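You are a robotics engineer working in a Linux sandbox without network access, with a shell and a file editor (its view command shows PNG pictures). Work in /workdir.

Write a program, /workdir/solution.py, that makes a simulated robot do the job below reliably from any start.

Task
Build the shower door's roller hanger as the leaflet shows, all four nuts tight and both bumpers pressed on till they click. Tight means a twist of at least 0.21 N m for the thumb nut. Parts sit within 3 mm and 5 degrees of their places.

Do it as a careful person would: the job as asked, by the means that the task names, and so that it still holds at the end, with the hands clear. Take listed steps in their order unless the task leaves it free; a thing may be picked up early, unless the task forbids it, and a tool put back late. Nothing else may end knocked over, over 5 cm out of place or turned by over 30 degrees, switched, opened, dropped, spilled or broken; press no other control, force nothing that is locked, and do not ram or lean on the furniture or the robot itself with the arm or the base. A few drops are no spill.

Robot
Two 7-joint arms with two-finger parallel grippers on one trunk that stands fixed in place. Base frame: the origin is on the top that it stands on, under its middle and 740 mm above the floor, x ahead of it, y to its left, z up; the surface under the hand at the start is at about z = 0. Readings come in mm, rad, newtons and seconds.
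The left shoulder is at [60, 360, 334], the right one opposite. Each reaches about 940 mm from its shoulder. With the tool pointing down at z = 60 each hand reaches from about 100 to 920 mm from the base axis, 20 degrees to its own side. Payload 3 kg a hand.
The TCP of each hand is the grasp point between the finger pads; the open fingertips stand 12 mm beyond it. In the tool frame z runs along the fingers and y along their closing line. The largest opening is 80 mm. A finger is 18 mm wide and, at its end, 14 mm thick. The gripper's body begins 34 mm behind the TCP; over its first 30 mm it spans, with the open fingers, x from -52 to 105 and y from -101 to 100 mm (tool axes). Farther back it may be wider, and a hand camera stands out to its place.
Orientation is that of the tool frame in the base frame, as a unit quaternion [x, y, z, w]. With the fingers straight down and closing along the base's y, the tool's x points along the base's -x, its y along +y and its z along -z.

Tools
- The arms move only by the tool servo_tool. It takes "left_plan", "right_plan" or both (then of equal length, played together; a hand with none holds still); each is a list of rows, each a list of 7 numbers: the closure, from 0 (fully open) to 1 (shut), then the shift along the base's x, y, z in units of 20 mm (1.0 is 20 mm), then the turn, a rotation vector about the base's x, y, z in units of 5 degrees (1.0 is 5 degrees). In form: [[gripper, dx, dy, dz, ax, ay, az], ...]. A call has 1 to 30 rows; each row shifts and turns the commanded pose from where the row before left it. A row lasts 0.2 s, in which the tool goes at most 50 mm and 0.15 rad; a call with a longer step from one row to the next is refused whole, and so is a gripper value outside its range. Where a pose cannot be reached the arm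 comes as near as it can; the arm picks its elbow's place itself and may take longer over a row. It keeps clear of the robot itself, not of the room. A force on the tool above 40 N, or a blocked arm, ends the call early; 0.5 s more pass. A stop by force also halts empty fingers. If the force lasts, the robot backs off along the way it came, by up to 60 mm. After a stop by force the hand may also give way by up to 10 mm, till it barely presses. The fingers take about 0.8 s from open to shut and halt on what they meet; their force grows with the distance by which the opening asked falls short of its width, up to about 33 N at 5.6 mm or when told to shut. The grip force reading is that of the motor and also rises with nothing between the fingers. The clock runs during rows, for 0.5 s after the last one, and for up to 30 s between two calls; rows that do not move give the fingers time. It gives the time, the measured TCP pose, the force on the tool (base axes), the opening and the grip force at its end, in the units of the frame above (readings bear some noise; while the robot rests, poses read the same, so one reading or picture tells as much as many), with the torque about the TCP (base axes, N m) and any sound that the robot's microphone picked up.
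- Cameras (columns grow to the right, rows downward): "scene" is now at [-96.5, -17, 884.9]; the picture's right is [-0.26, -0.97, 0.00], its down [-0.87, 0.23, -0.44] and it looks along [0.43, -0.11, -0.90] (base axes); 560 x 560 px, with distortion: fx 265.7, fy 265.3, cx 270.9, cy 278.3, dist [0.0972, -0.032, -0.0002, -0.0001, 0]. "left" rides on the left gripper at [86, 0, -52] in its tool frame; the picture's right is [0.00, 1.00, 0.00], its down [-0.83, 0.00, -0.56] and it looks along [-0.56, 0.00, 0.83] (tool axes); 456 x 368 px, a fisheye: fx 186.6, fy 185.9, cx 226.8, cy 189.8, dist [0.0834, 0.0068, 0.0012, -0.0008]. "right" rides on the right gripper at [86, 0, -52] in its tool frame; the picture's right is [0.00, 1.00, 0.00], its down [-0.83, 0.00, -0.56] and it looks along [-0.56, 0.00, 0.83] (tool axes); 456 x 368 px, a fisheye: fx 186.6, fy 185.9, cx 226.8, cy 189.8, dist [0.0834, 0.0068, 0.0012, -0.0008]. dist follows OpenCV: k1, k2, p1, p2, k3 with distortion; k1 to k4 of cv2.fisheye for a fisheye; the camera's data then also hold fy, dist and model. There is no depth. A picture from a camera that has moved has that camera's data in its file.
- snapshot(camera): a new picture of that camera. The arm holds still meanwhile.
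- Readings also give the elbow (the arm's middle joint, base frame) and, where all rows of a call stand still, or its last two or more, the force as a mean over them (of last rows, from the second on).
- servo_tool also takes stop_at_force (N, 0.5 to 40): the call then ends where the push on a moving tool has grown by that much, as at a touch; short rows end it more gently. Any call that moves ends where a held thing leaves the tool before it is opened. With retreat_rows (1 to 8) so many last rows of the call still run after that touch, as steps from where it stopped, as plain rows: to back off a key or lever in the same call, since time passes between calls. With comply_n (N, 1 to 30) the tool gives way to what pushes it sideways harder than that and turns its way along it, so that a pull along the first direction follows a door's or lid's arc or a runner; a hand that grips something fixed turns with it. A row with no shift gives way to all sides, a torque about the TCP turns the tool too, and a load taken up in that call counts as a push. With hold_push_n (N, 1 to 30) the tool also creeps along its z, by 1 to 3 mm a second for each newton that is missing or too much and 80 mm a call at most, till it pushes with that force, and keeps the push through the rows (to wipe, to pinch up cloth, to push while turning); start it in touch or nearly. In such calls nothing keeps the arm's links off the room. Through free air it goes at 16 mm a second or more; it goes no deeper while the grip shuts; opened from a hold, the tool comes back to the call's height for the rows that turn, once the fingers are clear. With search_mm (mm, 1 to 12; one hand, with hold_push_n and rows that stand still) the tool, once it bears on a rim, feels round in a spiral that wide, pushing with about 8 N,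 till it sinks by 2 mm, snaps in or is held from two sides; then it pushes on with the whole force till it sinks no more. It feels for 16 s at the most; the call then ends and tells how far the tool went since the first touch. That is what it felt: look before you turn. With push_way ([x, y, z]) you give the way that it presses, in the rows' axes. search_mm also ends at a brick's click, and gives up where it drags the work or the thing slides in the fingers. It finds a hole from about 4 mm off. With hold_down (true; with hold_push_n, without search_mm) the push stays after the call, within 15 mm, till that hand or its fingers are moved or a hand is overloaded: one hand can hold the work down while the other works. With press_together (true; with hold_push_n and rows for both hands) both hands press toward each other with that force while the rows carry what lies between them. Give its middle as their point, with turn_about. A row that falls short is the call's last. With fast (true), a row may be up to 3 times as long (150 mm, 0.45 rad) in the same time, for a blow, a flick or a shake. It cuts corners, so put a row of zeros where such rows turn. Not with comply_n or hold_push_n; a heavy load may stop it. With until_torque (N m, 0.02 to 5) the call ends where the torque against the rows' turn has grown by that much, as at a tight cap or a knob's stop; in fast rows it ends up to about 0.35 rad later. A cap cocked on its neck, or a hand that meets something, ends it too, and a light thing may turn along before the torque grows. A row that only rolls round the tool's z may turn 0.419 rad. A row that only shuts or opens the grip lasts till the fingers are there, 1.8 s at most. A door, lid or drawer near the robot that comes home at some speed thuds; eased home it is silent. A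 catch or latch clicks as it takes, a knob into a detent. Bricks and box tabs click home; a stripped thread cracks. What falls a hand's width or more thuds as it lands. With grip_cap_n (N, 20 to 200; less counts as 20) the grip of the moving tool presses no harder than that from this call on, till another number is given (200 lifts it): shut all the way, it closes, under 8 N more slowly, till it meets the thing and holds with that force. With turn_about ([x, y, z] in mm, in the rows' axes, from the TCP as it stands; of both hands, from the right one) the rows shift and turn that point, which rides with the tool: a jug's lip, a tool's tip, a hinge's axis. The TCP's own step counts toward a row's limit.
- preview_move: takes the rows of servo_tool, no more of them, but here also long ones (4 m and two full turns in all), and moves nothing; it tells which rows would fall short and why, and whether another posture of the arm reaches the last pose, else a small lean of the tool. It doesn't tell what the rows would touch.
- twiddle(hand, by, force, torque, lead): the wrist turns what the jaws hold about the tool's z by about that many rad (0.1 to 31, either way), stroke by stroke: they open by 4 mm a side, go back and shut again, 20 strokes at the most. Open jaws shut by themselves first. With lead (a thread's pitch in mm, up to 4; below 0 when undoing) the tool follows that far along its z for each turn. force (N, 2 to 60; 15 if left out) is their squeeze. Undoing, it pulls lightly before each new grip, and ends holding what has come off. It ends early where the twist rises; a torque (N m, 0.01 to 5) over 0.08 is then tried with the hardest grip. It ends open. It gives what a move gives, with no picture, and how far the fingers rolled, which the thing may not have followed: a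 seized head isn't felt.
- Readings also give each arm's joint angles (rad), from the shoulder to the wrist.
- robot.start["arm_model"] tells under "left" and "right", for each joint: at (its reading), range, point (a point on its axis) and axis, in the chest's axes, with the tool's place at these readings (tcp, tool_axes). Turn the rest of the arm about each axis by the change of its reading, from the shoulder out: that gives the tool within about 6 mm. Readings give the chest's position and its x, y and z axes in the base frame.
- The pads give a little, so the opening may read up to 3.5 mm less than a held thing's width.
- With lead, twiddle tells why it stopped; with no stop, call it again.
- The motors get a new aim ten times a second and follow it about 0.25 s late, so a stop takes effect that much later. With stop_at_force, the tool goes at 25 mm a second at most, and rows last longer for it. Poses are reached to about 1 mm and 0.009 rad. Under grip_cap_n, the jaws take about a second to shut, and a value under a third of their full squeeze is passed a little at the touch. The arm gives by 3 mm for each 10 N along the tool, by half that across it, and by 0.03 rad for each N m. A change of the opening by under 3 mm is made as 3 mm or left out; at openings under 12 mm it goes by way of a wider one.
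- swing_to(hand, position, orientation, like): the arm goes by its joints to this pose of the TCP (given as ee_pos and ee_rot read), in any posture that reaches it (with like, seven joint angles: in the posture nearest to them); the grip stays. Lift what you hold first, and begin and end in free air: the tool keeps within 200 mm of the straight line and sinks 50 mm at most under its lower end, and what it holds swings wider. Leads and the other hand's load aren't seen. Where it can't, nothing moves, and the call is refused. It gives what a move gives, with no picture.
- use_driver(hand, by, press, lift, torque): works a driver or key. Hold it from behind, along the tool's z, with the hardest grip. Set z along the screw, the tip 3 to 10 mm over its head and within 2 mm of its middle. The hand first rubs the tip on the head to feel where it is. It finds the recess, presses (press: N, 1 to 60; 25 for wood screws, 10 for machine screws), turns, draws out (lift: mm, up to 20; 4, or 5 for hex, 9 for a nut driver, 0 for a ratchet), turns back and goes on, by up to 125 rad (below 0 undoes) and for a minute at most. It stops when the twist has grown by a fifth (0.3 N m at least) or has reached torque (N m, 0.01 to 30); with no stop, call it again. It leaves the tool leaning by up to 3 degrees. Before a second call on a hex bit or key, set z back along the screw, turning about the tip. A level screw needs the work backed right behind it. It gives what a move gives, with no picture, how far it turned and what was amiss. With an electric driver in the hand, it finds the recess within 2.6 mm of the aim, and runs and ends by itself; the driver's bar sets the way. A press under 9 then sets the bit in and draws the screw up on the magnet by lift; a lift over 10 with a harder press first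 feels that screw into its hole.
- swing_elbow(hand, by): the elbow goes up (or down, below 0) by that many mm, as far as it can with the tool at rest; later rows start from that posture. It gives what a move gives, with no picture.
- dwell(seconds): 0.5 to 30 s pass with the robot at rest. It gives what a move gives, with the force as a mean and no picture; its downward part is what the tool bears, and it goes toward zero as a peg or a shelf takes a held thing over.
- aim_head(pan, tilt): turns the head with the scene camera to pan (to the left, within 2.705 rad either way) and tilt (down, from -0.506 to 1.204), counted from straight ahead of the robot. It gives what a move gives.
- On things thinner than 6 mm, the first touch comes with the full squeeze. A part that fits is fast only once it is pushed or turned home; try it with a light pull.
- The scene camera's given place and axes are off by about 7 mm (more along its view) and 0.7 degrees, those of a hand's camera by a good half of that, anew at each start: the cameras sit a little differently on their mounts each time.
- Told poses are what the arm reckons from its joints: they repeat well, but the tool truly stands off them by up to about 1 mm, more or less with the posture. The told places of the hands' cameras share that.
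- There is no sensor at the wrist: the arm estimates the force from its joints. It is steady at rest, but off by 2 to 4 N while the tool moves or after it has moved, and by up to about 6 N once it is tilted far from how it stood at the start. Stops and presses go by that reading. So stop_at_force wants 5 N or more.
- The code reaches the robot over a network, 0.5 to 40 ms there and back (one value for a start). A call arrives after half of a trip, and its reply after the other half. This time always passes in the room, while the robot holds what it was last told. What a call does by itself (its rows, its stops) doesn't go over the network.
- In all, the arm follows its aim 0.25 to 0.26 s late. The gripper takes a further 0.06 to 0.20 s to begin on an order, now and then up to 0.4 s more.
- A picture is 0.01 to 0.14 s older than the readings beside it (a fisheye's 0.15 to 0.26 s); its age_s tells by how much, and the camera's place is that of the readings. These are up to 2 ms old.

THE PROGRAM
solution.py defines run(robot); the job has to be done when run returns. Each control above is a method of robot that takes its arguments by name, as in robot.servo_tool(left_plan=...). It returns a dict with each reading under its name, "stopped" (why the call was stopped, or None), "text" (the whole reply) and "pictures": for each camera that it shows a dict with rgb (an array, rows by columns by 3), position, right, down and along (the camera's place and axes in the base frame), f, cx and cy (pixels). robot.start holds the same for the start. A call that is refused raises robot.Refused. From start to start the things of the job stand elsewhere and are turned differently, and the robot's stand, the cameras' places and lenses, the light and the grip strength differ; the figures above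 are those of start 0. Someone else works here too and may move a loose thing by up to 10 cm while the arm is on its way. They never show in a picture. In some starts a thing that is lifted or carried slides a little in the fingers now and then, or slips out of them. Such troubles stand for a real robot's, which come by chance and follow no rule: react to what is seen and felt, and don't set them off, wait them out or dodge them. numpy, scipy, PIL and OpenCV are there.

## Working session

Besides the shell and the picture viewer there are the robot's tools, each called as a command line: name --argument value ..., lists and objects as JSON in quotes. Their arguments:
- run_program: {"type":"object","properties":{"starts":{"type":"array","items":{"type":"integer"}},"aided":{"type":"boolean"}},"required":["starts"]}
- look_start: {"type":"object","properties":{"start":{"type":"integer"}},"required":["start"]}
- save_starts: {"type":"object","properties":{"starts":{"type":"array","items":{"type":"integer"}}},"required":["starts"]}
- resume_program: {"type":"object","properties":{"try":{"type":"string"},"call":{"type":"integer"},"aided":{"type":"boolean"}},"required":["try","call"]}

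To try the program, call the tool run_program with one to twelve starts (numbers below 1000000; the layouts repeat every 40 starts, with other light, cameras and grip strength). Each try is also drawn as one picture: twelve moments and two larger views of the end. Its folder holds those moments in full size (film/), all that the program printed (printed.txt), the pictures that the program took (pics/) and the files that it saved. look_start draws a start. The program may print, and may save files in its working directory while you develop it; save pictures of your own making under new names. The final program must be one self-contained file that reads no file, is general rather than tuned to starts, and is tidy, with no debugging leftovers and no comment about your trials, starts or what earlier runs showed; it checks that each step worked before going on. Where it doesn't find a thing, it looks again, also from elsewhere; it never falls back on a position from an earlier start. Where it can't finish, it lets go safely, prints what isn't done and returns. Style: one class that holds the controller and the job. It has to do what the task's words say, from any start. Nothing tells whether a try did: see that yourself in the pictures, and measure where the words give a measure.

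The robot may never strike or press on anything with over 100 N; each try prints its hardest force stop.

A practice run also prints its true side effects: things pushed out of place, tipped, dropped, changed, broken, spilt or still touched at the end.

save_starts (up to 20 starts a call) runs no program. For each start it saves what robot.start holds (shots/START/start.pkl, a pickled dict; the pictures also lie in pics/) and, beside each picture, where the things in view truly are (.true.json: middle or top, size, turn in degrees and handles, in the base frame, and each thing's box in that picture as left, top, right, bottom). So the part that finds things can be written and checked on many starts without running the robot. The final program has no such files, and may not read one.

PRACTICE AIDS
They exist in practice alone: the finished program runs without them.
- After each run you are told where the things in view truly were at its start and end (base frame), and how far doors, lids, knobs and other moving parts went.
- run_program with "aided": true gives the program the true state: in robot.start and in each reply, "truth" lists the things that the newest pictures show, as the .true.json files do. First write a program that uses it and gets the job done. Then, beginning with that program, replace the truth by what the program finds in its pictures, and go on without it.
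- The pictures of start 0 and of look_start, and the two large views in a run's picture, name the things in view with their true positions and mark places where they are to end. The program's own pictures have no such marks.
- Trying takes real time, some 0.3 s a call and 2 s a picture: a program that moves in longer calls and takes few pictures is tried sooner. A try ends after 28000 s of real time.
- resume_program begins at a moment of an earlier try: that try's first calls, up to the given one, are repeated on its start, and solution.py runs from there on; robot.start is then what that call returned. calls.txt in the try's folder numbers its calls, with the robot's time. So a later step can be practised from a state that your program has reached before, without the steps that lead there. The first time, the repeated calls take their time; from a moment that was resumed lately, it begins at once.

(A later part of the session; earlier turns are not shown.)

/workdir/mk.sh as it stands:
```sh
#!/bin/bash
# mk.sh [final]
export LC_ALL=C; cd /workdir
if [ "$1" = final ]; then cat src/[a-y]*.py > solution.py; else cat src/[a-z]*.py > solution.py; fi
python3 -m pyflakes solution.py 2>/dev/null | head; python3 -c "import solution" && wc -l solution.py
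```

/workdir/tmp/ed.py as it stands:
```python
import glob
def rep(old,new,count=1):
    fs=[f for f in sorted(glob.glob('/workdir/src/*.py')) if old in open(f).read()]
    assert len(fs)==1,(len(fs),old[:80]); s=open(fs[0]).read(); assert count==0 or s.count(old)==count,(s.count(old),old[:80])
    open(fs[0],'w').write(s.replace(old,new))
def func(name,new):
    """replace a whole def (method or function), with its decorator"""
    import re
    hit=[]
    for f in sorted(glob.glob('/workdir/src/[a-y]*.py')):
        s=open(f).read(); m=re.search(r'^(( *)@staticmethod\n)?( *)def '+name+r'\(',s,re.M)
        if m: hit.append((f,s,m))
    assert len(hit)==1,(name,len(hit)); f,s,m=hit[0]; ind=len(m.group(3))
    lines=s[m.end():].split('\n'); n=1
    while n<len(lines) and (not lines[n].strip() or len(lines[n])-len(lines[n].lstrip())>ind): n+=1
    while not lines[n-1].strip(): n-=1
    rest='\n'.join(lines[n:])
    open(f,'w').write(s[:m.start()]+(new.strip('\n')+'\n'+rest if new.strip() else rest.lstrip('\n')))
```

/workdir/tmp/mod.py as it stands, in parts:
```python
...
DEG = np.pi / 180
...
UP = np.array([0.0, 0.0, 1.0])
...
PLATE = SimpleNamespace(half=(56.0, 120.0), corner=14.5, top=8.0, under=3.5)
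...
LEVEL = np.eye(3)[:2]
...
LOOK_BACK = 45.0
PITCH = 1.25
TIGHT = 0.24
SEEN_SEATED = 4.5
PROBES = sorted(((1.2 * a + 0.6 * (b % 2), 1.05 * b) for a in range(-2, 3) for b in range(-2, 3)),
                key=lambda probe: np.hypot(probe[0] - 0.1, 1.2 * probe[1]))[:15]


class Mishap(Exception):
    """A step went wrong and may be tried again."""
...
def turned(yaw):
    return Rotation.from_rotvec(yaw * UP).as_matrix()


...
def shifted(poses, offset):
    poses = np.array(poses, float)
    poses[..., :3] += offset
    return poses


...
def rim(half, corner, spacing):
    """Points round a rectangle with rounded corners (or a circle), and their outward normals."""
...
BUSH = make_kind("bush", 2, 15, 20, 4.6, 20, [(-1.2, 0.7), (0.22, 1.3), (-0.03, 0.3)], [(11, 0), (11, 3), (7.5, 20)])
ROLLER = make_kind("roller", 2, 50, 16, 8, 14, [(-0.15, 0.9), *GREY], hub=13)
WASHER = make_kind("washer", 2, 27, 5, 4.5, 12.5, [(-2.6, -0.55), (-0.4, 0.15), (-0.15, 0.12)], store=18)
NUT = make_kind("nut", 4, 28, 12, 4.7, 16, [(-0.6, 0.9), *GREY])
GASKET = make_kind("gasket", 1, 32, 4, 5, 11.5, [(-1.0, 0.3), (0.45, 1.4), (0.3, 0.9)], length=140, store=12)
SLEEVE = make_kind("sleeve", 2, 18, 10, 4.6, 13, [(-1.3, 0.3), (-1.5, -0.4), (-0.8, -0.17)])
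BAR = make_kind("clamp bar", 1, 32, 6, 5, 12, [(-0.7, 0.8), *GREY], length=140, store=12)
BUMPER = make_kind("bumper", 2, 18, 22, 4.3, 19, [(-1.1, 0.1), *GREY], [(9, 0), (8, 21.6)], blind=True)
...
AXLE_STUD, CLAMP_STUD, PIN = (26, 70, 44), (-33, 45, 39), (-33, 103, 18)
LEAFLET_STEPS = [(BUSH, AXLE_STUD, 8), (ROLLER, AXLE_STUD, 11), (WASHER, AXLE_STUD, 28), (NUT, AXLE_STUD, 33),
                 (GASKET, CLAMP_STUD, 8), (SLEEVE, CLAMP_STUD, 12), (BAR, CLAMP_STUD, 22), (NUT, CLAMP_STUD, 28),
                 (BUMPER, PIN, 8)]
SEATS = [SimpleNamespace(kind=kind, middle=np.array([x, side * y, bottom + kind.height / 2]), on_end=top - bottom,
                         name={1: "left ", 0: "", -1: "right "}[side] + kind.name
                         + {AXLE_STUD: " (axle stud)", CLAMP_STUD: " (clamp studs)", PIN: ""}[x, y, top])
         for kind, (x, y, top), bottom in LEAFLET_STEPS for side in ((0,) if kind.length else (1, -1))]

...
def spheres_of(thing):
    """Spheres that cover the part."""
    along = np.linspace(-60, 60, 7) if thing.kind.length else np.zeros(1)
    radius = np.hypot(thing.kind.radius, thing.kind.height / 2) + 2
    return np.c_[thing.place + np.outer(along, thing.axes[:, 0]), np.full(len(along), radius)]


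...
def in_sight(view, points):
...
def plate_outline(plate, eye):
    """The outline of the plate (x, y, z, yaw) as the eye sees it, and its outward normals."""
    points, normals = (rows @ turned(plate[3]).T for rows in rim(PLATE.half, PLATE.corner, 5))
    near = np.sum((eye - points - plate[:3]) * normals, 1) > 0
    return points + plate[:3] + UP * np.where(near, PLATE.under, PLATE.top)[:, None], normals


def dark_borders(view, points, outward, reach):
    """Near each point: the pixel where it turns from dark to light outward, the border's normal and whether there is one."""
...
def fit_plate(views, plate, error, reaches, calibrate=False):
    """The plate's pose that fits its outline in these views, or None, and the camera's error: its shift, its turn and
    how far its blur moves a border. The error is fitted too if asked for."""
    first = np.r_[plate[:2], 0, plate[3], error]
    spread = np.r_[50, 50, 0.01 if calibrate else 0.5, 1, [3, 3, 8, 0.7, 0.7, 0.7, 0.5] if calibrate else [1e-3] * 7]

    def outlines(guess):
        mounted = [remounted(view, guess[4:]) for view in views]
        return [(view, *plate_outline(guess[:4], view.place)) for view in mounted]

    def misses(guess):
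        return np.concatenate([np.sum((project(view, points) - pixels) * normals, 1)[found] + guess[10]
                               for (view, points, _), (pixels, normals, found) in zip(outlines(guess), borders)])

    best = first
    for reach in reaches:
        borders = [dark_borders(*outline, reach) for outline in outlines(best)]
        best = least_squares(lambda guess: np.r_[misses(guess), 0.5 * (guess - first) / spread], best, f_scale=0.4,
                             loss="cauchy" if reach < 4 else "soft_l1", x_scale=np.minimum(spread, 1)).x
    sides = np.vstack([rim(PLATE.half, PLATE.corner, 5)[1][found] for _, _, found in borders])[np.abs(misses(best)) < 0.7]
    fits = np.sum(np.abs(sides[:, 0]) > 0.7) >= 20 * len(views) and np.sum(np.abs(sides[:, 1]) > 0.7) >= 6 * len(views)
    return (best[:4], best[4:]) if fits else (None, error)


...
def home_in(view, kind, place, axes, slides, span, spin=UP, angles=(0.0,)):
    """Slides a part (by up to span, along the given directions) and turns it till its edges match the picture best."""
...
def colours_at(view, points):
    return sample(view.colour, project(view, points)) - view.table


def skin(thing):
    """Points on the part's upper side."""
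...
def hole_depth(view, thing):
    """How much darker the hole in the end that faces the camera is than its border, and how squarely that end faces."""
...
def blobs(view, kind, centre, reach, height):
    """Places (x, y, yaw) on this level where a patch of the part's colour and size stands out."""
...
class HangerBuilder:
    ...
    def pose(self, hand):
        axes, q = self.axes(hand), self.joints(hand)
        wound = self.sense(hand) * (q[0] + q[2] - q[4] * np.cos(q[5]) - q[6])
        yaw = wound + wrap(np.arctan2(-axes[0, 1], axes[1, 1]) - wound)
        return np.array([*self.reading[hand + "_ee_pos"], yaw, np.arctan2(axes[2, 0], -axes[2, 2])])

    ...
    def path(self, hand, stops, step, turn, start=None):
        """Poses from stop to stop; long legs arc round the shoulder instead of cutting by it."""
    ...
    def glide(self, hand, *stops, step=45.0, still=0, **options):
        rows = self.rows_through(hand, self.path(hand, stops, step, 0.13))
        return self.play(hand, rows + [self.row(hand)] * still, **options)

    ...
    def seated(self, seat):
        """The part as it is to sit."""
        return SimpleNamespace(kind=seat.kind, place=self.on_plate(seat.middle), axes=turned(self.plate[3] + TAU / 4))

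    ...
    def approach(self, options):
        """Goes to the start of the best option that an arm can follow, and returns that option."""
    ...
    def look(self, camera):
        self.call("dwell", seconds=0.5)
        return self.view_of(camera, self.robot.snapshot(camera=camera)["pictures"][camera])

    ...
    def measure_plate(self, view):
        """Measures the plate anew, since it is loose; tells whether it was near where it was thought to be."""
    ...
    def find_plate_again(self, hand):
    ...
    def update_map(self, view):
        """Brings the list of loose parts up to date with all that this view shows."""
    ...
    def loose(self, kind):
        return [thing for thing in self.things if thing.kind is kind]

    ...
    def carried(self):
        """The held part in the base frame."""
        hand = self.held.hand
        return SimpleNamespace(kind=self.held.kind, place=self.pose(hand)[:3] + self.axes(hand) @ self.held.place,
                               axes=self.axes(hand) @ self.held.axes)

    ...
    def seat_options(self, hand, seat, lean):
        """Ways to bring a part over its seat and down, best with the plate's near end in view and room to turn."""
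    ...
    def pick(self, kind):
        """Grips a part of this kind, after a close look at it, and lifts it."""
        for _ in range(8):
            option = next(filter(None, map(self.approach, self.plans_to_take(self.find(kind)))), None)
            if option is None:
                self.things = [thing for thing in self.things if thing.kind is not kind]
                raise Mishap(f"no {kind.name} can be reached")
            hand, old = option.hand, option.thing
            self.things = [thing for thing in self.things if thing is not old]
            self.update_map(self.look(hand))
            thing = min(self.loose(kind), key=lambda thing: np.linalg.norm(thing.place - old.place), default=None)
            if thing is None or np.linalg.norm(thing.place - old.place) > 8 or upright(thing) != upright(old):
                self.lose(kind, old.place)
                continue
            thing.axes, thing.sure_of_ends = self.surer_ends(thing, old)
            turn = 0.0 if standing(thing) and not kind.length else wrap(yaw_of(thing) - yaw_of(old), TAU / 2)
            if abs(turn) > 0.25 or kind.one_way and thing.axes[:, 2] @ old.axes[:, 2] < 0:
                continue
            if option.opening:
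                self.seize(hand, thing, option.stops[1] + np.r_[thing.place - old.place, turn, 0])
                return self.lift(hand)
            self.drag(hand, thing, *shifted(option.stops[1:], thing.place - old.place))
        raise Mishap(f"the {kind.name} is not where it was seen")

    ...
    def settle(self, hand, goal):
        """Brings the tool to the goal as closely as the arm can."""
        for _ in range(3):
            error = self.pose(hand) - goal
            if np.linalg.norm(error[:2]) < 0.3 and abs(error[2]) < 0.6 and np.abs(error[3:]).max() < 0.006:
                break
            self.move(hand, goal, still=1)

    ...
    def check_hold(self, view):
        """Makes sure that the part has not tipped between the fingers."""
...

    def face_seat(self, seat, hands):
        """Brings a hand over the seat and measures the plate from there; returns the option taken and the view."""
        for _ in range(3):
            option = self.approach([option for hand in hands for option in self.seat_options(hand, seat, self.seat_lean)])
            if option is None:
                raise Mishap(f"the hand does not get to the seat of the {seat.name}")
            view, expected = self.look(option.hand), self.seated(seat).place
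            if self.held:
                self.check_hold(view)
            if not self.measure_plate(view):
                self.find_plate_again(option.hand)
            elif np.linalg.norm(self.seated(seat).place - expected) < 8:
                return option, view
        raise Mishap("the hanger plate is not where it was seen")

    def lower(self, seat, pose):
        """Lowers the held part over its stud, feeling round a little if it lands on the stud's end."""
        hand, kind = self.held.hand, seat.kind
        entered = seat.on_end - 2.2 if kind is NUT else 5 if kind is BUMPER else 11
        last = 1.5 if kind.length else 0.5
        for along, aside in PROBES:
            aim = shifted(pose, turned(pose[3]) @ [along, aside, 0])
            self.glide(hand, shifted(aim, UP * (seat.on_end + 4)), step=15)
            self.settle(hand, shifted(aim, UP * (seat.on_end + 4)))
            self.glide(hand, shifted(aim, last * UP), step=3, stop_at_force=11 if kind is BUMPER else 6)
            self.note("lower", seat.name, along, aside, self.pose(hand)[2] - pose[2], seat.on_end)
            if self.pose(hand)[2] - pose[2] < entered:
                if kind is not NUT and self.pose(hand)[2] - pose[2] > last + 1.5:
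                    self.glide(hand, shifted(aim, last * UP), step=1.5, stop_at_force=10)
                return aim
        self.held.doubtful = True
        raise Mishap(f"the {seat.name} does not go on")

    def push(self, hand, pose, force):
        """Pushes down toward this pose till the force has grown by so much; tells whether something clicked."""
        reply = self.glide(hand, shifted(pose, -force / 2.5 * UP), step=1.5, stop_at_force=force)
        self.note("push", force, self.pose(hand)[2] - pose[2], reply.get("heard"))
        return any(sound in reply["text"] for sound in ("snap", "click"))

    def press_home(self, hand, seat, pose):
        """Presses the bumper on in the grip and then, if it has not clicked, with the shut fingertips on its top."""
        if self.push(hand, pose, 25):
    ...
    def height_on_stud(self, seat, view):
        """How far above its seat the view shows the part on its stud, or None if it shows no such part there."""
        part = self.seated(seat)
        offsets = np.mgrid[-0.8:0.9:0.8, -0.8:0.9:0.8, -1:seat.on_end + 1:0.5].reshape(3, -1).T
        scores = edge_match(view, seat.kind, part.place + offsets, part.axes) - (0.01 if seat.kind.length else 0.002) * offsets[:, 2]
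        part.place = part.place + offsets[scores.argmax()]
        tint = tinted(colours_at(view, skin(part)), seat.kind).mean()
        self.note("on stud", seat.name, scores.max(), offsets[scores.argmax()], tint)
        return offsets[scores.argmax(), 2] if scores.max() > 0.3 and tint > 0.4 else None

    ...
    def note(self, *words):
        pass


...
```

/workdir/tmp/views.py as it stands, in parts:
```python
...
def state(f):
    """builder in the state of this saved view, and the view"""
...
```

View /workdir/tmp/o.png

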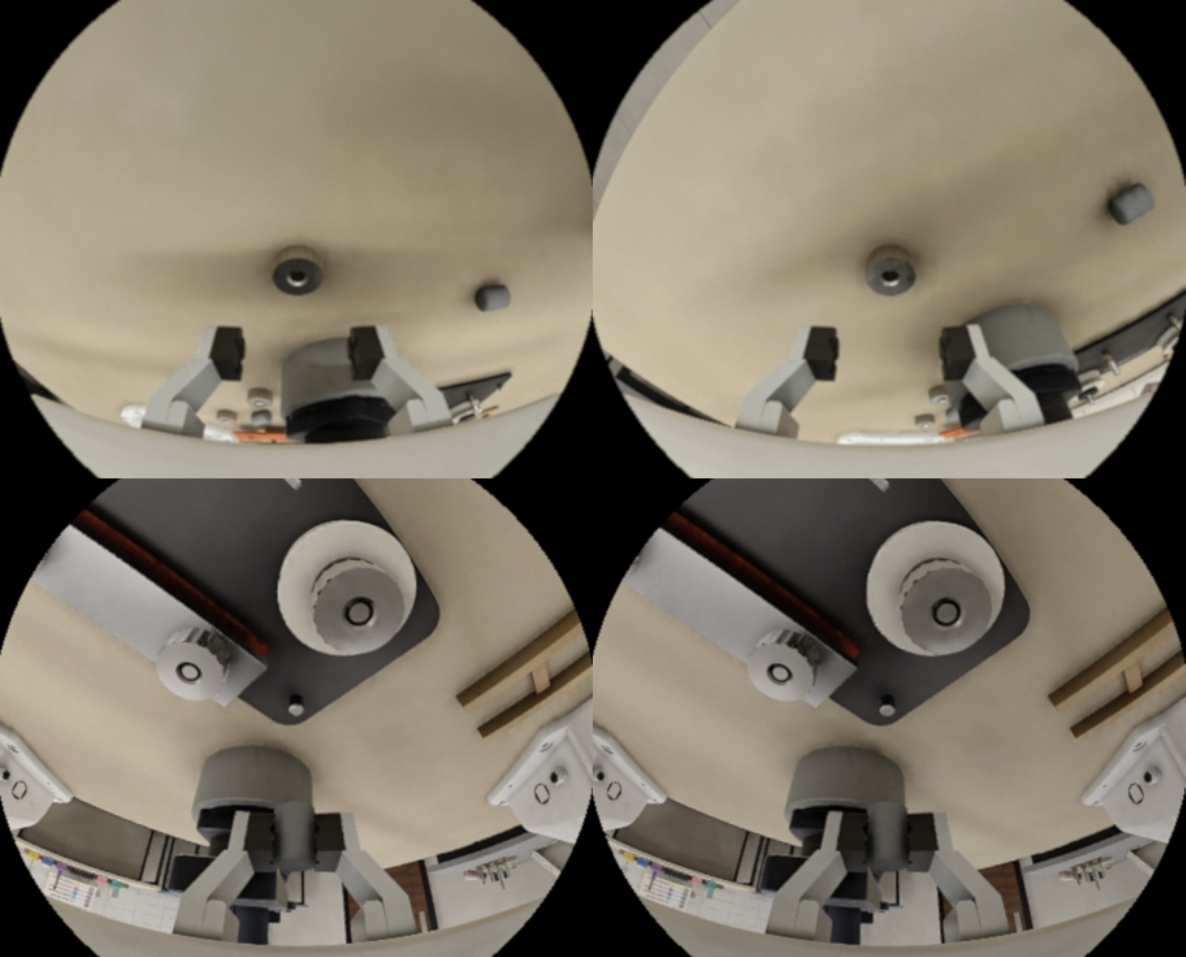

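```bash
cd /workdir/tmp && python3 - <<'E'
from views import *
for n in ('035','037','036'):
    f=glob.glob('/workdir/runs/024_start22/v%s*.pkl'%n)[0]; b,v=state(f)
    th=home_in(v,NUT,np.array([-112,60,6.]),np.eye(3),LEVEL,8)
    c=colours_at(v,skin(th)); print(n,th.place,th.score,np.percentile(c,[10,50,90],axis=0).tolist(),hole_depth(v,th),blobs(v,NUT,th.place,60,9))
for n in ('170','174','171'):
    f=glob.glob('/workdir/runs/024_start22/v%s*.pkl'%n)[0]; b,v=state(f)
    hiding = [spheres_of(b.seated(seat)) for seat in b.done] + ([spheres_of(b.carried())] if b.held else [])
    v.blockers=np.vstack([v.blockers,*hiding])
    pts,nr=plate_outline(b.plate,v.place); px,nn,found=dark_borders(v,pts,nr,3)
    s=rim(PLATE.half,PLATE.corner,5)[1]
    print(n,b.plate,'sides',np.sum(abs(s[found,0])>0.7),'ends',np.sum(abs(s[found,1])>0.7),'insight',np.sum(abs(s[in_sight(v,pts),0])>0.7))
E
```

```text
035 [-110.48   59.05    6.  ] 0.5110617160932863 [[-1.1570361375808715, -0.07336524277925491, -0.018640217185020447], [-1.1206344366073608, -0.06489372253417969, -0.01053454726934433], [-0.9884546756744385, -0.043078684806823725, -0.0018452242016792264]] (np.float32(0.54473984), np.float64(0.7671970847886073)) [array([-116.48,  -30.95,    0.  ]), array([-38.48,  13.05,   0.  ]), array([-20.48,  65.05,   0.  ])]
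037 [-111.47   58.46    6.  ] 0.5494792882867391 [[-0.8112442970275879, -0.10628897994756699, -0.029732848331332207], [-0.625194787979126, -0.09822629392147064, -0.0236289594322443], [-0.4832559108734131, -0.08295909464359283, -0.016607670485973357]] (np.float32(1.0442231), np.float64(0.7688102625483645)) [array([-157.47,  -21.54,    0.  ]), array([-113.47,   52.46,    0.  ]), array([-21.47,  18.46,   0.  ])]
036 [-112.     59.49    6.  ] 0.5195343634224131 [[-0.3622941017150879, -0.172406966984272, -0.05029258653521538], [-0.2155461311340332, -0.14821288734674454, -0.0402961615473032], [0.019290351867675814, -0.13052348494529722, -0.03672022558748722]] (np.float32(1.2653594), np.float64(0.981952312162792)) [array([-112.  ,   59.49,    0.  ]), array([-40.  ,   9.49,   0.  ]), array([-22.  ,  29.49,   0.  ])]
170 [197.39  12.08   0.17  -0.8 ] sides 18 ends 22 insight 18
174 [197.94  11.34   0.17  -0.8 ] sides 18 ends 22 insight 18
171 [197.39  12.08   0.17  -0.8 ] sides 84 ends 38 insight 90
```

```bash
cd /workdir && grep -h "on stud" runs/02[034]_*/log.txt | awk '{print $NF}' | sort -n | head -12 | tr '\n' ' '; echo; grep -n -B8 -A8 "MISHAP the right bush" runs/024_start13/log.txt | cut -c1-150; grep -n -B19 -A14 "MISHAP the left sleeve" runs/024_start13/log.txt | cut -c1-150; grep -n -B5 -A5 "MISHAP the fingers" runs/024_start18/log.txt | cut -c1-200;  grep -n -B8 -A5 "REFUSED" runs/024_start27/log.txt | cut -c1-220
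```

```text
0.0 0.0 0.38 0.44 0.44 0.5 0.5 0.56 0.56 0.56 0.56 0.56 
21-134 #91 ===== right bush (axle stud)
22-138 #95   v18 map [347. 197. 121.] gas1 cla1 rol2 was2 bus1 sle2 nut4 bum2 cpu 0.39
23-138 #95 seize right bush [304.69 272.48  10.  ] axis [0. 0. 1.] score 0.48 yaw/lean [120.   0.]
24-145 #101   width 14.0 [ 0.  -0.  10.4]
25-151 #106   v19 face_seat in hand: truth-belief (tool) [-0.3   0.11 -0.6 ] tilt 0
26-151 #106 hold 0.43 0.46
27-155 #108 lower right bush (axle stud) 0.0 0.0 1.28 36
28-159 #112 on stud right bush (axle stud) 0.39 [ 0.  -0.8  1. ] 0.38
29:159 #112 MISHAP the right bush (axle stud) is not seen in its seat
30-160 #113 ===== right bush (axle stud)
31-163 #117 on stud right bush (axle stud) 0.42 [ 0.  -0.8  1. ] 0.69
32-163 #117 ===== left roller (axle stud)
33-166 #121   v22 map [ 190. -104.  114.] gas1 cla1 rol2 was2 bus0 sle2 nut4 bum2 cpu 0.44
34-166 #121 seize right roller [212.01 -21.57   8.  ] axis [0. 0. 1.] score 0.63 yaw/lean [75.  0.]
35-174 #127   width 49.0 [-0.13  0.    5.3 ]
36-179 #132   v23 face_seat in hand: truth-belief (tool) [ 0.09 -0.19 -0.1 ] tilt 0
37-179 #132 hold 0.49 0.5
135-646 #449 seize left sleeve [423.55 494.49   5.  ] axis [0. 0. 1.] score 0.68 yaw/lean [90.  0.]
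136-652 #455   width 16.9 [ 0.03 -0.    8.1 ]
137-660 #460   v47 face_seat in hand: truth-belief (tool) [ 0.9  -0.56 -0.69] tilt 0
138-660 #460 hold 0.41 0.41
139-666 #465 lower left sleeve (clamp studs) 0.0 0.0 11.42 27
140-672 #470 lower left sleeve (clamp studs) 1.2 0.0 11.12 27
141-675 #472 lower left sleeve (clamp studs) -1.2 0.0 11.92 27
142-681 #477 lower left sleeve (clamp studs) 0.6 -1.05 11.52 27
143-684 #479 lower left sleeve (clamp studs) 0.6 1.05 24.72 27
144-688 #482 lower left sleeve (clamp studs) -0.6 -1.05 11.72 27
145-693 #487 lower left sleeve (clamp studs) -0.6 1.05 18.92 27
146-698 #492 lower left sleeve (clamp studs) 1.8 -1.05 24.42 27
147-703 #497 lower left sleeve (clamp studs) 1.8 1.05 24.82 27
148-707 #502 lower left sleeve (clamp studs) -1.8 -1.05 26.82 27
149-712 #507 lower left sleeve (clamp studs) -1.8 1.05 26.72 27
150-717 #512 lower left sleeve (clamp studs) 2.4 0.0 24.52 27
151-722 #517 lower left sleeve (clamp studs) -2.4 0.0 26.32 27
152-724 #519 lower left sleeve (clamp studs) 0.0 -2.1 25.22 27
153-728 #524 lower left sleeve (clamp studs) 0.0 2.1 26.22 27
154:728 #524 MISHAP the left sleeve (clamp studs) does not go on
155-730 #526 ===== left sleeve (clamp studs)
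156-730 #526 set_down
157-730 #528 STOPPED servo_tool stopped in row 14 (left hand): the held thing left the tool; the commanded pose is now the measured  t 734.1 [320.5, -
158-734 #528 MISHAP the sleeve slipped out of the fingers
159-736 #530 ===== left sleeve (clamp studs)
160-754 #538 on stud left sleeve (clamp studs) 0.22 [-0.8  0.8  5. ] 0.0
161-757 #542 on stud left sleeve (clamp studs) 0.16 [0.8 0.8 8.5] 0.0
162-760 #546   v50 map [322.  80. 223.] gas0 cla1 rol0 was0 bus0 sle2 nut2 bum2 cpu 0.61
163-779 #554   v51 map [308. -21. 109.] gas0 cla1 rol0 was0 bus0 sle2 nut2 bum2 cpu 0.63
164-779 #554 seize left sleeve [ 310.72 -103.5     5.  ] axis [0. 0. 1.] score 0.64 yaw/lean [-90.   0.]
165-786 #560   width 17.3 [ 0.4 -0.   8.2]
166-791 #565   v52 face_seat in hand: truth-belief (tool) [-0.73 -0.07 -0.1 ] tilt 180
167-791 #565 hold 0.52 0.52
168-797 #569 lower left sleeve (clamp studs) 0.0 0.0 12.15 27
174-907 #590   v69 map [ 306. -336.   56.] gas0 cla0 rol0 was0 bus0 sle0 nut0 bum2 cpu 0.69
175-914 #594   v70 map [ 243. -316.  221.] gas0 cla0 rol0 was0 bus0 sle0 nut1 bum2 cpu 1.0
176-914 #595   preview left_ left hand would fall short: row 10, 11, 12, 13, 14, 15, 16, 17, 19, 20, 21, 22, 23, 24 (row 10: the arm would meet the other arm; short by 3.0 mm and 0.436 rad; no clear 
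177-923 #599   v71 map [ 290. -276.   56.] gas0 cla0 rol0 was0 bus0 sle0 nut1 bum2 cpu 0.8
178-923 #599 seize left nut [ 183.63 -340.81    6.  ] axis [0. 0. 1.] score 0.47 yaw/lean [-150.  -32.]
179:927 #601 MISHAP the fingers do not get down round the nut
180-930 #604 ===== right nut (clamp studs)
181-937 #608   v72 map [ 244. -323.  221.] gas0 cla0 rol0 was0 bus0 sle0 nut1 bum2 cpu 0.95
182-947 #613   v73 map [ 308. -336.   56.] gas0 cla0 rol0 was0 bus0 sle0 nut0 bum2 cpu 0.57
183-956 #618   v74 map [ 244. -321.  220.] gas0 cla0 rol0 was0 bus0 sle0 nut1 bum2 cpu 0.74
184-956 #619   preview left_ left hand would fall short: row 7, 8, 9, 12 (row 7: the arm would meet the robot's body; short by 9.0 mm and 0.314 rad; no clear posture reaches the last pose from here; 
252-1143 #805   width 14.7 [-4.02  0.    7.7 ]
253-1145 #806 set_down
254-1145 #807   preview right right hand would fall short: row 25, 26 (row 25: joint 1, 2 at its end (1 is at the shoulder); short by 7.0 mm and 0.017 rad; another posture of the arm reaches the last 
255-1145 #808   preview right right hand would fall short: row 24 (row 24: joint 1, 2 at its end (1 is at the shoulder); short by 7.0 mm and 0.017 rad; another posture of the arm reaches the last pose
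256-1145 #809   preview right right hand would fall short: row 24 (row 24: joint 1, 2 at its end (1 is at the shoulder); short by 7.0 mm and 0.017 rad; another posture of the arm reaches the last pose
257-1145 #810   preview right right hand would fall short: row 24 (row 24: joint 1, 2 at its end (1 is at the shoulder); short by 7.0 mm and 0.017 rad; another posture of the arm reaches the last pose
258-1145 #811   preview right right hand would fall short: row 24 (row 24: joint 1, 2 at its end (1 is at the shoulder); short by 7.0 mm and 0.017 rad; another posture of the arm reaches the last pose
259-1145 #812   preview right right hand would fall short: row 24 (row 24: joint 1, 2 at its end (1 is at the shoulder); short by 7.0 mm and 0.017 rad; another posture of the arm reaches the last pose
260:1153 #814 REFUSED swing_to it found no way there; nothing moved
261-1154 #815 ===== right bumper
262-1154 #815 set_down
263-1165 #820   v88 set_down in hand: truth-belief (tool) [0.1  0.13 0.62] tilt 92
264-1165 #820   v88 map [187. 101. 159.] gas0 cla0 rol0 was0 bus0 sle0 nut0 bum0 cpu 0.01
265-1170 #826   v89 map [204. 128. 146.] gas0 cla0 rol0 was0 bus0 sle0 nut0 bum1 cpu 1.28
```

```bash
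cd /workdir && python3 - <<'E'
import glob,re,collections,numpy as np
H=collections.defaultdict(list); seqs=[]
for f in sorted(glob.glob('runs/02[034]_*/log.txt')):
    cur=[]
    for l in open(f):
        m=re.match(r'\d+ #\d+ lower (?:left |right )?(.*?) (\S+) (\S+) (\S+) (\S+)$',l.strip())
        if m:
            H[m.group(1)].append(float(m.group(4))); cur.append((float(m.group(2)),float(m.group(3)),float(m.group(4)))); name=m.group(1)
        elif cur and 'elbow' not in l:
            if len(cur)>2: seqs.append((f[5:16],name,cur))
            cur=[]
for k,v in H.items():
    h=np.histogram(v,np.arange(-2,40,2))[0]; print('%-22s'%k,' '.join('%d:%d'%(2*i-2,c) for i,c in enumerate(h) if c))
for r,n,c in seqs: print(r,n[:8],' '.join('%.0f'%x[2] for x in c),'| last',c[-1][:2])
E
```

```text
bush (axle stud)       -2:2 0:66 2:1 4:1 12:1 14:1 20:12 22:1 26:1 32:1 34:12 36:2
roller (axle stud)     -2:7 0:63 14:1
washer (axle stud)     -2:4 0:65 10:1 12:6 14:15
nut (axle stud)        4:1 6:68 8:5
gasket (clamp studs)   0:29 2:4 6:1 16:9 18:1 24:1 28:1 30:9 32:5
sleeve (clamp studs)   -2:6 0:58 2:2 6:1 10:24 12:5 14:1 16:3 18:1 22:2 24:36 26:12
clamp bar (clamp studs) 0:28 2:5 4:1
nut (clamp studs)      6:65 8:3 10:1
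bumper                 0:59 2:3 6:19 8:37 10:14
020_start1/ washer ( 15 16 15 16 1 | last (0.6, 1.05)
020_start14 sleeve ( 26 26 2 | last (-1.2, 0.0)
020_start19 washer ( 14 14 1 | last (-1.2, 0.0)
020_start19 washer ( 13 14 1 | last (-1.2, 0.0)
020_start28 gasket ( 30 31 7 | last (-1.2, 0.0)
020_start28 bumper 7 7 7 9 0 | last (0.6, 1.05)
020_start29 bumper 7 8 9 7 8 7 9 8 9 8 9 8 9 8 9 | last (0.0, 2.1)
020_start29 bumper 8 9 8 8 9 1 | last (-0.6, -1.05)
020_start3/ sleeve ( 12 26 17 12 26 26 7 | last (-0.6, 1.05)
020_start3/ bumper 9 8 10 9 1 | last (0.6, 1.05)
020_start5/ sleeve ( 25 12 26 -0 | last (0.6, -1.05)
020_start5/ bumper 8 7 9 8 8 9 8 1 | last (1.8, -1.05)
020_start7/ bush (ax 22 21 35 34 1 | last (0.6, 1.05)
020_start7/ washer ( 14 15 1 | last (-1.2, 0.0)
020_start7/ gasket ( 18 32 2 | last (-1.2, 0.0)
020_start7/ bumper 10 10 10 10 11 10 11 10 12 9 11 12 10 11 12 | last (0.0, 2.1)
023_start1/ gasket ( 31 25 2 | last (-1.2, 0.0)
023_start22 gasket ( 16 30 30 1 | last (0.6, -1.05)
023_start22 sleeve ( 24 24 26 24 1 | last (0.6, 1.05)
023_start24 bush (ax 21 36 34 35 36 35 1 | last (-0.6, 1.05)
023_start24 washer ( 14 14 15 15 0 | last (0.6, 1.05)
023_start24 sleeve ( 25 25 0 | last (-1.2, 0.0)
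023_start25 gasket ( 17 30 1 | last (-1.2, 0.0)
023_start25 sleeve ( 12 26 14 1 | last (0.6, -1.05)
023_start26 bush (ax 35 21 36 36 0 | last (0.6, 1.05)
023_start26 sleeve ( 12 25 26 1 | last (0.6, -1.05)
023_start38 sleeve ( 12 26 2 | last (-1.2, 0.0)
023_start4/ sleeve ( 26 26 12 26 26 26 1 | last (-0.6, 1.05)
023_start6/ sleeve ( 12 25 0 | last (-1.2, 0.0)
023_start8/ sleeve ( 26 12 26 26 0 | last (0.6, 1.05)
023_start9/ bush (ax 20 21 1 | last (-1.2, 0.0)
024_start13 gasket ( 18 32 18 32 32 32 18 32 32 2 | last (-1.8, -1.05)
024_start13 sleeve ( 11 11 12 12 25 12 19 24 25 27 27 25 26 25 26 | last (0.0, 2.1)
024_start13 sleeve ( 12 17 26 1 | last (0.6, -1.05)
024_start13 sleeve ( 12 25 17 25 -0 | last (0.6, 1.05)
024_start16 sleeve ( 24 25 12 -0 | last (0.6, -1.05)
024_start17 bush (ax 20 21 34 0 | last (0.6, -1.05)
024_start21 washer ( 14 16 1 | last (-1.2, 0.0)
024_start21 sleeve ( 12 25 12 26 12 26 1 | last (-0.6, 1.05)
024_start22 gasket ( 16 30 16 1 | last (0.6, -1.05)
024_start22 sleeve ( 12 12 26 0 | last (0.6, -1.05)
024_start27 gasket ( 17 31 1 | last (-1.2, 0.0)
024_start27 sleeve ( 25 12 26 26 0 | last (0.6, 1.05)
024_start27 sleeve ( 12 26 1 | last (-1.2, 0.0)
```

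```bash
cd /workdir/tmp && cat > an9.py <<'E'
from views import *
import collections
R=collections.defaultdict(list)
for f in sorted(glob.glob('/workdir/runs/02[34]_*/v*_fa*.pkl')):
    b,v=state(f); seat=SEATS[len(b.done)]
    if v.who=='face_seat' and not b.held: continue
    b.measure_plate(v); out=[]; b.note=lambda *w: out.append(w)
    b.height_on_stud(seat,v); w=out[0]
    R[seat.name.replace('left ','').replace('right ',''),v.who].append((w[2],w[4],w[3][2]))
for k in sorted(R):
    a=np.array(R[k]); print('%-22s %-9s n%3d'%(*k,len(a)),'score',np.percentile(a[:,0],[0,10,50,90,100]),'tint',np.percentile(a[:,1],[0,10,50,90,100]),'h',np.percentile(a[:,2],[0,100]))
pickle.dump(dict(R),open('an9.pkl','wb'))
E
timeout 570 python3 an9.py
```

```text
bumper                 face_seat n 57 score [0.02 0.05 0.07 0.11 0.16] tint [0.   0.   0.38 0.69 0.81] h [-1.  10.5]
bumper                 fasten    n 45 score [0.49 0.59 0.63 0.66 0.67] tint [1. 1. 1. 1. 1.] h [-0.5  2.5]
bush (axle stud)       face_seat n 48 score [0.   0.04 0.09 0.21 0.23] tint [0.   0.   0.   0.12 0.25] h [ 1. 30.]
bush (axle stud)       fasten    n 48 score [0.36 0.38 0.42 0.46 0.51] tint [0.38 0.56 0.69 0.69 0.75] h [-1.  3.]
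clamp bar (clamp studs) face_seat n 26 score [-0.02 -0.01  0.04  0.13  0.33] tint [0.21 0.5  0.73 0.82 0.86] h [-1. -1.]
clamp bar (clamp studs) fasten    n 24 score [0.56 0.57 0.61 0.65 0.68] tint [0.96 1.   1.   1.   1.  ] h [-0.5  1.5]
gasket (clamp studs)   face_seat n 24 score [-0.01 -0.    0.01  0.03  0.03] tint [0.61 0.7  0.82 0.86 0.89] h [-1.  1.]
gasket (clamp studs)   fasten    n 24 score [0.53 0.61 0.63 0.66 0.7 ] tint [0.93 0.93 0.96 0.96 1.  ] h [1.  3.5]
nut (axle stud)        face_seat n 48 score [0.14 0.17 0.2  0.24 0.27] tint [0.4  0.54 0.65 0.7  0.75] h [-1.  -0.5]
nut (axle stud)        fasten    n 48 score [0.37 0.38 0.51 0.55 0.58] tint [1. 1. 1. 1. 1.] h [-1.   1.5]
nut (clamp studs)      face_seat n 47 score [-0.01  0.01  0.05  0.09  0.12] tint [0.35 0.7  0.8  1.   1.  ] h [-1.  11.5]
nut (clamp studs)      fasten    n 47 score [0.32 0.34 0.39 0.44 0.47] tint [1. 1. 1. 1. 1.] h [-1.   1.5]
roller (axle stud)     face_seat n 48 score [-0.    0.01  0.06  0.1   0.1 ] tint [0.   0.   0.03 0.17 0.28] h [-1. 31.]
roller (axle stud)     fasten    n 48 score [0.57 0.6  0.64 0.68 0.7 ] tint [0.94 1.   1.   1.   1.  ] h [0. 3.]
sleeve (clamp studs)   face_seat n 49 score [0.07 0.12 0.17 0.21 0.24] tint [0. 0. 0. 0. 0.] h [ 1.5 17. ]
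sleeve (clamp studs)   fasten    n 48 score [0.43 0.45 0.48 0.51 0.53] tint [0.56 0.62 0.75 0.81 0.81] h [-1.   2.5]
washer (axle stud)     face_seat n 48 score [0.16 0.22 0.29 0.34 0.39] tint [0.   0.   0.   0.07 0.1 ] h [-1.  6.]
washer (axle stud)     fasten    n 48 score [0.44 0.45 0.51 0.56 0.62] tint [0.8  0.8  0.85 0.85 0.9 ] h [-1.   0.5]
```

```bash
cd /workdir && python3 - <<'E'
import sys; sys.path.insert(0,'tmp')
from ed import *
rep('''PROBES = sorted(((1.2 * a + 0.6 * (b % 2), 1.05 * b) for a in range(-2, 3) for b in range(-2, 3)),
                key=lambda probe: np.hypot(probe[0] - 0.1, 1.2 * probe[1]))[:15]
''','')
func('lower','''    def lower(self, seat, pose):
        """Lowers the held part over its stud. If it lands on the stud's end it was well off, if on the shoulder under
        the thread only a little: each try goes to where the stud most likely is after the tries before."""
        hand, kind = self.held.hand, seat.kind
        entered = seat.on_end - 2.2 if kind is NUT else 5 if kind is BUMPER else 8.5
        last = 1.5 if kind.length else 0.5
        offsets = np.mgrid[-3:3.1:0.2, -3:3.1:0.2, 0:1].reshape(3, -1).T
        apart = np.linalg.norm(offsets[:, None] - offsets, axis=-1)
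        odds = np.exp(-np.sum((offsets - [0.2, 0, 0]) ** 2, 1) / 2.5)
        for _ in range(16):
            best = np.argmax(np.exp(-(apart / 0.6) ** 4) @ odds)
            aim = shifted(pose, turned(pose[3]) @ offsets[best])
            self.glide(hand, shifted(aim, UP * (seat.on_end + 4)), step=15)
            self.settle(hand, shifted(aim, UP * (seat.on_end + 4)))
            self.glide(hand, shifted(aim, last * UP), step=3, stop_at_force=11 if kind is BUMPER else 6)
            height = self.pose(hand)[2] - pose[2]
            self.note("lower", seat.name, offsets[best, 0], offsets[best, 1], height, seat.on_end)
            if height < entered:
                if kind is not NUT and height > last + 1.5:
                    self.glide(hand, shifted(aim, last * UP), step=1.5, stop_at_force=10)
                return aim
            on_shoulder = height < seat.on_end - 6
            odds *= np.interp(apart[best], [0.4, 0.8, 1.3, 1.8], [0.1, 1, 1, 0.1] if on_shoulder else [0.05, 0.5, 1, 1])
        self.held.doubtful = True
        raise Mishap(f"the {seat.name} does not go on")
''')
rep('''LEAFLET_STEPS = [(BUSH, AXLE_STUD, 8), (ROLLER, AXLE_STUD, 11), (WASHER, AXLE_STUD, 28), (NUT, AXLE_STUD, 33),
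                 (GASKET, CLAMP_STUD, 8), (SLEEVE, CLAMP_STUD, 12), (BAR, CLAMP_STUD, 22), (NUT, CLAMP_STUD, 28),
                 (BUMPER, PIN, 8)]
''','''# The part, its stud (x, y, top), the height of its seat and how well a picture must match for it to count as there.
LEAFLET_STEPS = [(BUSH, AXLE_STUD, 8, 0.33), (ROLLER, AXLE_STUD, 11, 0.4), (WASHER, AXLE_STUD, 28, 0.46),
                 (NUT, AXLE_STUD, 33, 0.39), (GASKET, CLAMP_STUD, 8, 0.4), (SLEEVE, CLAMP_STUD, 12, 0.37),
                 (BAR, CLAMP_STUD, 22, 0.45), (NUT, CLAMP_STUD, 28, 0.3), (BUMPER, PIN, 8, 0.4)]
''')
rep('''on_end=top - bottom,
                         name=''','''on_end=top - bottom,
                         least_match=match, name=''')
rep('for kind, (x, y, top), bottom in LEAFLET_STEPS','for kind, (x, y, top), bottom, match in LEAFLET_STEPS')
rep('if scores.max() > 0.3 and tint > 0.4 else None','if scores.max() + 0.1 * tint > seat.least_match else None')
rep('''    fits = np.sum(np.abs(sides[:, 0]) > 0.7) >= 20 * len(views) and np.sum(np.abs(sides[:, 1]) > 0.7) >= 6 * len(views)
    return (best[:4], best[4:]) if fits else (None, error)''','''    on_sides, on_ends = np.sum(np.abs(sides[:, :2]) > 0.7, 0) / len(views)
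    return (best[:4], best[4:]) if on_sides >= 12 and on_ends >= 6 and on_sides + on_ends >= 26 else (None, error)''')
func('face_seat','''    def face_seat(self, seat, hands):
        """Brings a hand over the seat and measures the plate from there, or else from higher up.
        Returns the option taken and the view."""
        just_found = False
        for _ in range(3):
            option = self.approach([option for hand in hands for option in self.seat_options(hand, seat, self.seat_lean)])
            if option is None:
                raise Mishap(f"the hand does not get to the seat of the {seat.name}")
            view, expected = self.look(option.hand), self.seated(seat).place
            if self.held:
                self.check_hold(view)
            if not (self.measure_plate(view) or just_found):
                self.find_plate_again(option.hand)
                just_found = True
            elif np.linalg.norm(self.seated(seat).place - expected) < 8:
                return option, view
        raise Mishap("the hanger plate is not where it was seen")
''')
rep('''            self.things = [thing for thing in self.things if thing is not old]
            self.update_map(self.look(hand))
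            thing = min(self.loose(kind), key=lambda thing: np.linalg.norm(thing.place - old.place), default=None)
            if thing is None or''','''            thing = self.seen_again(old, self.look(hand))
            if thing is None or''')
rep('''    @staticmethod
    def overlap(one, other):''','''    def seen_again(self, old, view):
        """The nearest part of this one's kind after a close look at it. Bare metal may mirror any colour, so the
        right edges in the right place are enough."""
        self.things = [thing for thing in self.things if thing is not old]
        self.update_map(view)
        if not any(self.overlap(thing, old) for thing in self.things):
            by_edges = home_in(view, old.kind, old.place, old.axes, LEVEL, 5, UP, np.arange(-2, 3) * 4 * DEG)
            self.things += [SimpleNamespace(**{**vars(old), **vars(by_edges)})] * int(by_edges.score > 0.4)
        return min(self.loose(old.kind), key=lambda thing: np.linalg.norm(thing.place - old.place), default=None)

    @staticmethod
    def overlap(one, other):''')
E
./mk.sh; cd tmp; python3 - <<'E'
from views import *
for r,ns,p in (('22',('035','037'),[-112,60,6.]),('18',('069','071','073'),[184,-341,6.])):
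  for n in ns:
    b,v=state(glob.glob('/workdir/runs/024_start%s/v%s*.pkl'%(r,n))[0])
    old=SimpleNamespace(kind=NUT,place=np.array(p)+[1.5,-1,0],axes=np.eye(3),sure_of_ends=0,distance=200,score=.5)
    t=b.seen_again(old,v); print(r,n,t and (t.place,t.score))
for n in ('170','174'):
    b,v=state(glob.glob('/workdir/runs/024_start22/v%s*.pkl'%n)[0]); print(b.measure_plate(v),b.plate)
# probe simulation
rng=np.random.default_rng(1)
offsets = np.mgrid[-3:3.1:0.2, -3:3.1:0.2, 0:1].reshape(3, -1).T
apart = np.linalg.norm(offsets[:, None] - offsets, axis=-1); K=np.exp(-(apart / 0.6) ** 4)
PROBES = sorted(((1.2 * a + 0.6 * (b % 2), 1.05 * b) for a in range(-2, 3) for b in range(-2, 3)),key=lambda probe: np.hypot(probe[0] - 0.1, 1.2 * probe[1]))[:15]
for r2 in (0.6,1.35):
  A=[];B=[]
  for _ in range(1500):
    true=rng.normal(size=2)*0.8+[0.2,0]; odds = np.exp(-np.sum((offsets - [0.2, 0, 0]) ** 2, 1) / 2.5)
    for k in range(17):
        best=np.argmax(K@odds); d=np.linalg.norm(offsets[best,:2]-true+rng.normal(size=2)*0.2)
        if d<0.6: break
        odds *= np.interp(apart[best], [0.4, 0.8, 1.3, 1.8], [0.1, 1, 1, 0.1] if d<r2 else [0.05, 0.5, 1, 1])
    A.append(k+1); B.append(next((i+1 for i,p in enumerate(PROBES) if np.linalg.norm(p-true+rng.normal(size=2)*0.2)<0.6),17))
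  print(r2,np.mean(A),np.mean(np.array(A)>16),np.mean(B),np.mean(np.array(B)>16))
E
```

```text
1708 solution.py
22 035 (array([-110.5 ,   59.15,    6.  ]), np.float64(0.5113236613279643))
22 037 (array([-111.51,   58.47,    6.  ]), np.float64(0.5517521033147218))
18 069 (array([ 182.76, -340.26,    6.  ]), np.float64(0.4758890861032448))
18 071 (array([ 183.63, -340.81,    6.  ]), np.float64(0.4709167525737123))
18 073 (array([ 183.11, -340.1 ,    6.  ]), np.float64(0.4641676364551588))
True [197.84  11.07  -0.4   -0.8 ]
True [198.11  11.36  -0.32  -0.8 ]
0.6 7.046666666666667 0.246 6.992 0.236
1.35 3.65 0.0006666666666666666 7.0793333333333335 0.24466666666666667
```

```bash
cd /workdir && python3 - <<'E'
import sys; sys.path.insert(0,'tmp')
from ed import *
rep('''        odds = np.exp(-np.sum((offsets - [0.2, 0, 0]) ** 2, 1) / 2.5)
        for _ in range(16):
            best = np.argmax(np.exp(-(apart / 0.6) ** 4) @ odds)
''','''        slides_on, meets_end = np.interp(apart, [0.3, 0.9], [0.92, 0]), np.interp(apart, [0.9, 1.7], [0.04, 0.92])
        odds = np.exp(-np.sum((offsets - [0.2, 0, 0]) ** 2, 1) / 2)
        for _ in range(18):
            best = np.argmax(slides_on @ odds)
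''')
rep('''            on_shoulder = height < seat.on_end - 6
            odds *= np.interp(apart[best], [0.4, 0.8, 1.3, 1.8], [0.1, 1, 1, 0.1] if on_shoulder else [0.05, 0.5, 1, 1])
''','''            odds *= 1 - slides_on[best]
            if seat.on_end > THREAD + 5:
                odds *= meets_end[best] if height > seat.on_end - 6 else 1 - meets_end[best]
''')
rep('PITCH = 1.25\n','PITCH = 1.25\nTHREAD = 15.0\n')
E
./mk.sh; cd tmp; python3 - <<'E'
import numpy as np
rng=np.random.default_rng(1)
offsets = np.mgrid[-3:3.1:0.2, -3:3.1:0.2, 0:1].reshape(3, -1).T
apart = np.linalg.norm(offsets[:, None] - offsets, axis=-1)
slides_on, meets_end = np.interp(apart, [0.3, 0.9], [0.92, 0]), np.interp(apart, [0.9, 1.7], [0.04, 0.92])
for r1,r2,sh,sg in ((0.6,0.6,0,0.8),(0.8,0.8,0,0.8),(0.6,1.35,1,0.8),(0.6,1.0,1,0.8),(0.6,1.35,1,1.2),(1.2,1.2,0,1.2)):
  A=[]
  for _ in range(600):
    true=rng.normal(size=2)*sg+[0.2,0]; odds = np.exp(-np.sum((offsets - [0.2, 0, 0]) ** 2, 1) / 2); seq=[]
    for k in range(19):
        best=np.argmax(slides_on@odds); d=np.linalg.norm(offsets[best,:2]-true+rng.normal(size=2)*0.2); seq.append(offsets[best,:2].round(1).tolist())
        if d<r1: break
        odds *= 1 - slides_on[best]
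        if sh: odds *= meets_end[best] if d>r2 else 1 - meets_end[best]
    A.append(k+1)
    if k==18 and not sh: S=seq
  print(r1,r2,sg,np.mean(A),np.mean(np.array(A)>18))
print(S)
E
```

```text
1711 solution.py
0.6 0.6 0.8 6.003333333333333 0.09333333333333334
0.8 0.8 0.8 3.7516666666666665 0.016666666666666666
0.6 1.35 0.8 3.7283333333333335 0.0
0.6 1.0 0.8 4.565 0.028333333333333332
0.6 1.35 1.2 5.108333333333333 0.02666666666666667
1.2 1.2 1.2 4.6466666666666665 0.06833333333333333
[[0.2, 0.0], [-0.6, 0.4], [1.0, -0.4], [0.6, 0.8], [-0.2, -0.8], [-1.2, -0.4], [0.6, -1.4], [1.6, 0.4], [-0.2, 1.4], [-1.2, 0.8], [-0.6, -1.4], [1.6, -0.8], [1.0, 1.4], [0.2, 0.2], [0.4, -0.8], [-1.8, 0.0], [0.2, 2.0], [2.2, 0.0], [0.2, -2.0]]
```

```bash
cd /workdir && ./mk.sh && grep -n "def lower" -A32 src/f0_job.py | head -40 && ls runs | tail -3
```

```text
1711 solution.py
30:    def lower(self, seat, pose):
31-        """Lowers the held part over its stud. If it lands on the stud's end it was well off, if on the shoulder under
32-        the thread only a little: each try goes to where the stud most likely is after the tries before."""
33-        hand, kind = self.held.hand, seat.kind
34-        entered = seat.on_end - 2.2 if kind is NUT else 5 if kind is BUMPER else 8.5
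35-        last = 1.5 if kind.length else 0.5
36-        offsets = np.mgrid[-3:3.1:0.2, -3:3.1:0.2, 0:1].reshape(3, -1).T
37-        apart = np.linalg.norm(offsets[:, None] - offsets, axis=-1)
38-        slides_on, meets_end = np.interp(apart, [0.3, 0.9], [0.92, 0]), np.interp(apart, [0.9, 1.7], [0.04, 0.92])
39-        odds = np.exp(-np.sum((offsets - [0.2, 0, 0]) ** 2, 1) / 2)
40-        for _ in range(18):
41-            best = np.argmax(slides_on @ odds)
42-            aim = shifted(pose, turned(pose[3]) @ offsets[best])
43-            self.glide(hand, shifted(aim, UP * (seat.on_end + 4)), step=15)
44-            self.settle(hand, shifted(aim, UP * (seat.on_end + 4)))
45-            self.glide(hand, shifted(aim, last * UP), step=3, stop_at_force=11 if kind is BUMPER else 6)
46-            height = self.pose(hand)[2] - pose[2]
47-            self.note("lower", seat.name, offsets[best, 0], offsets[best, 1], height, seat.on_end)
48-            if height < entered:
49-                if kind is not NUT and height > last + 1.5:
50-                    self.glide(hand, shifted(aim, last * UP), step=1.5, stop_at_force=10)
51-                return aim
52-            odds *= 1 - slides_on[best]
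53-            if seat.on_end > THREAD + 5:
54-                odds *= meets_end[best] if height > seat.on_end - 6 else 1 - meets_end[best]
55-        self.held.doubtful = True
56-        raise Mishap(f"the {seat.name} does not go on")
57-
58-    def push(self, hand, pose, force):
59-        """Pushes down toward this pose till the force has grown by so much; tells whether something clicked."""
60-        reply = self.glide(hand, shifted(pose, -force / 2.5 * UP), step=1.5, stop_at_force=force)
61-        self.note("push", force, self.pose(hand)[2] - pose[2], reply.get("heard"))
62-        return any(sound in reply["text"] for sound in ("snap", "click"))
024_start23
024_start27
024_start30
```

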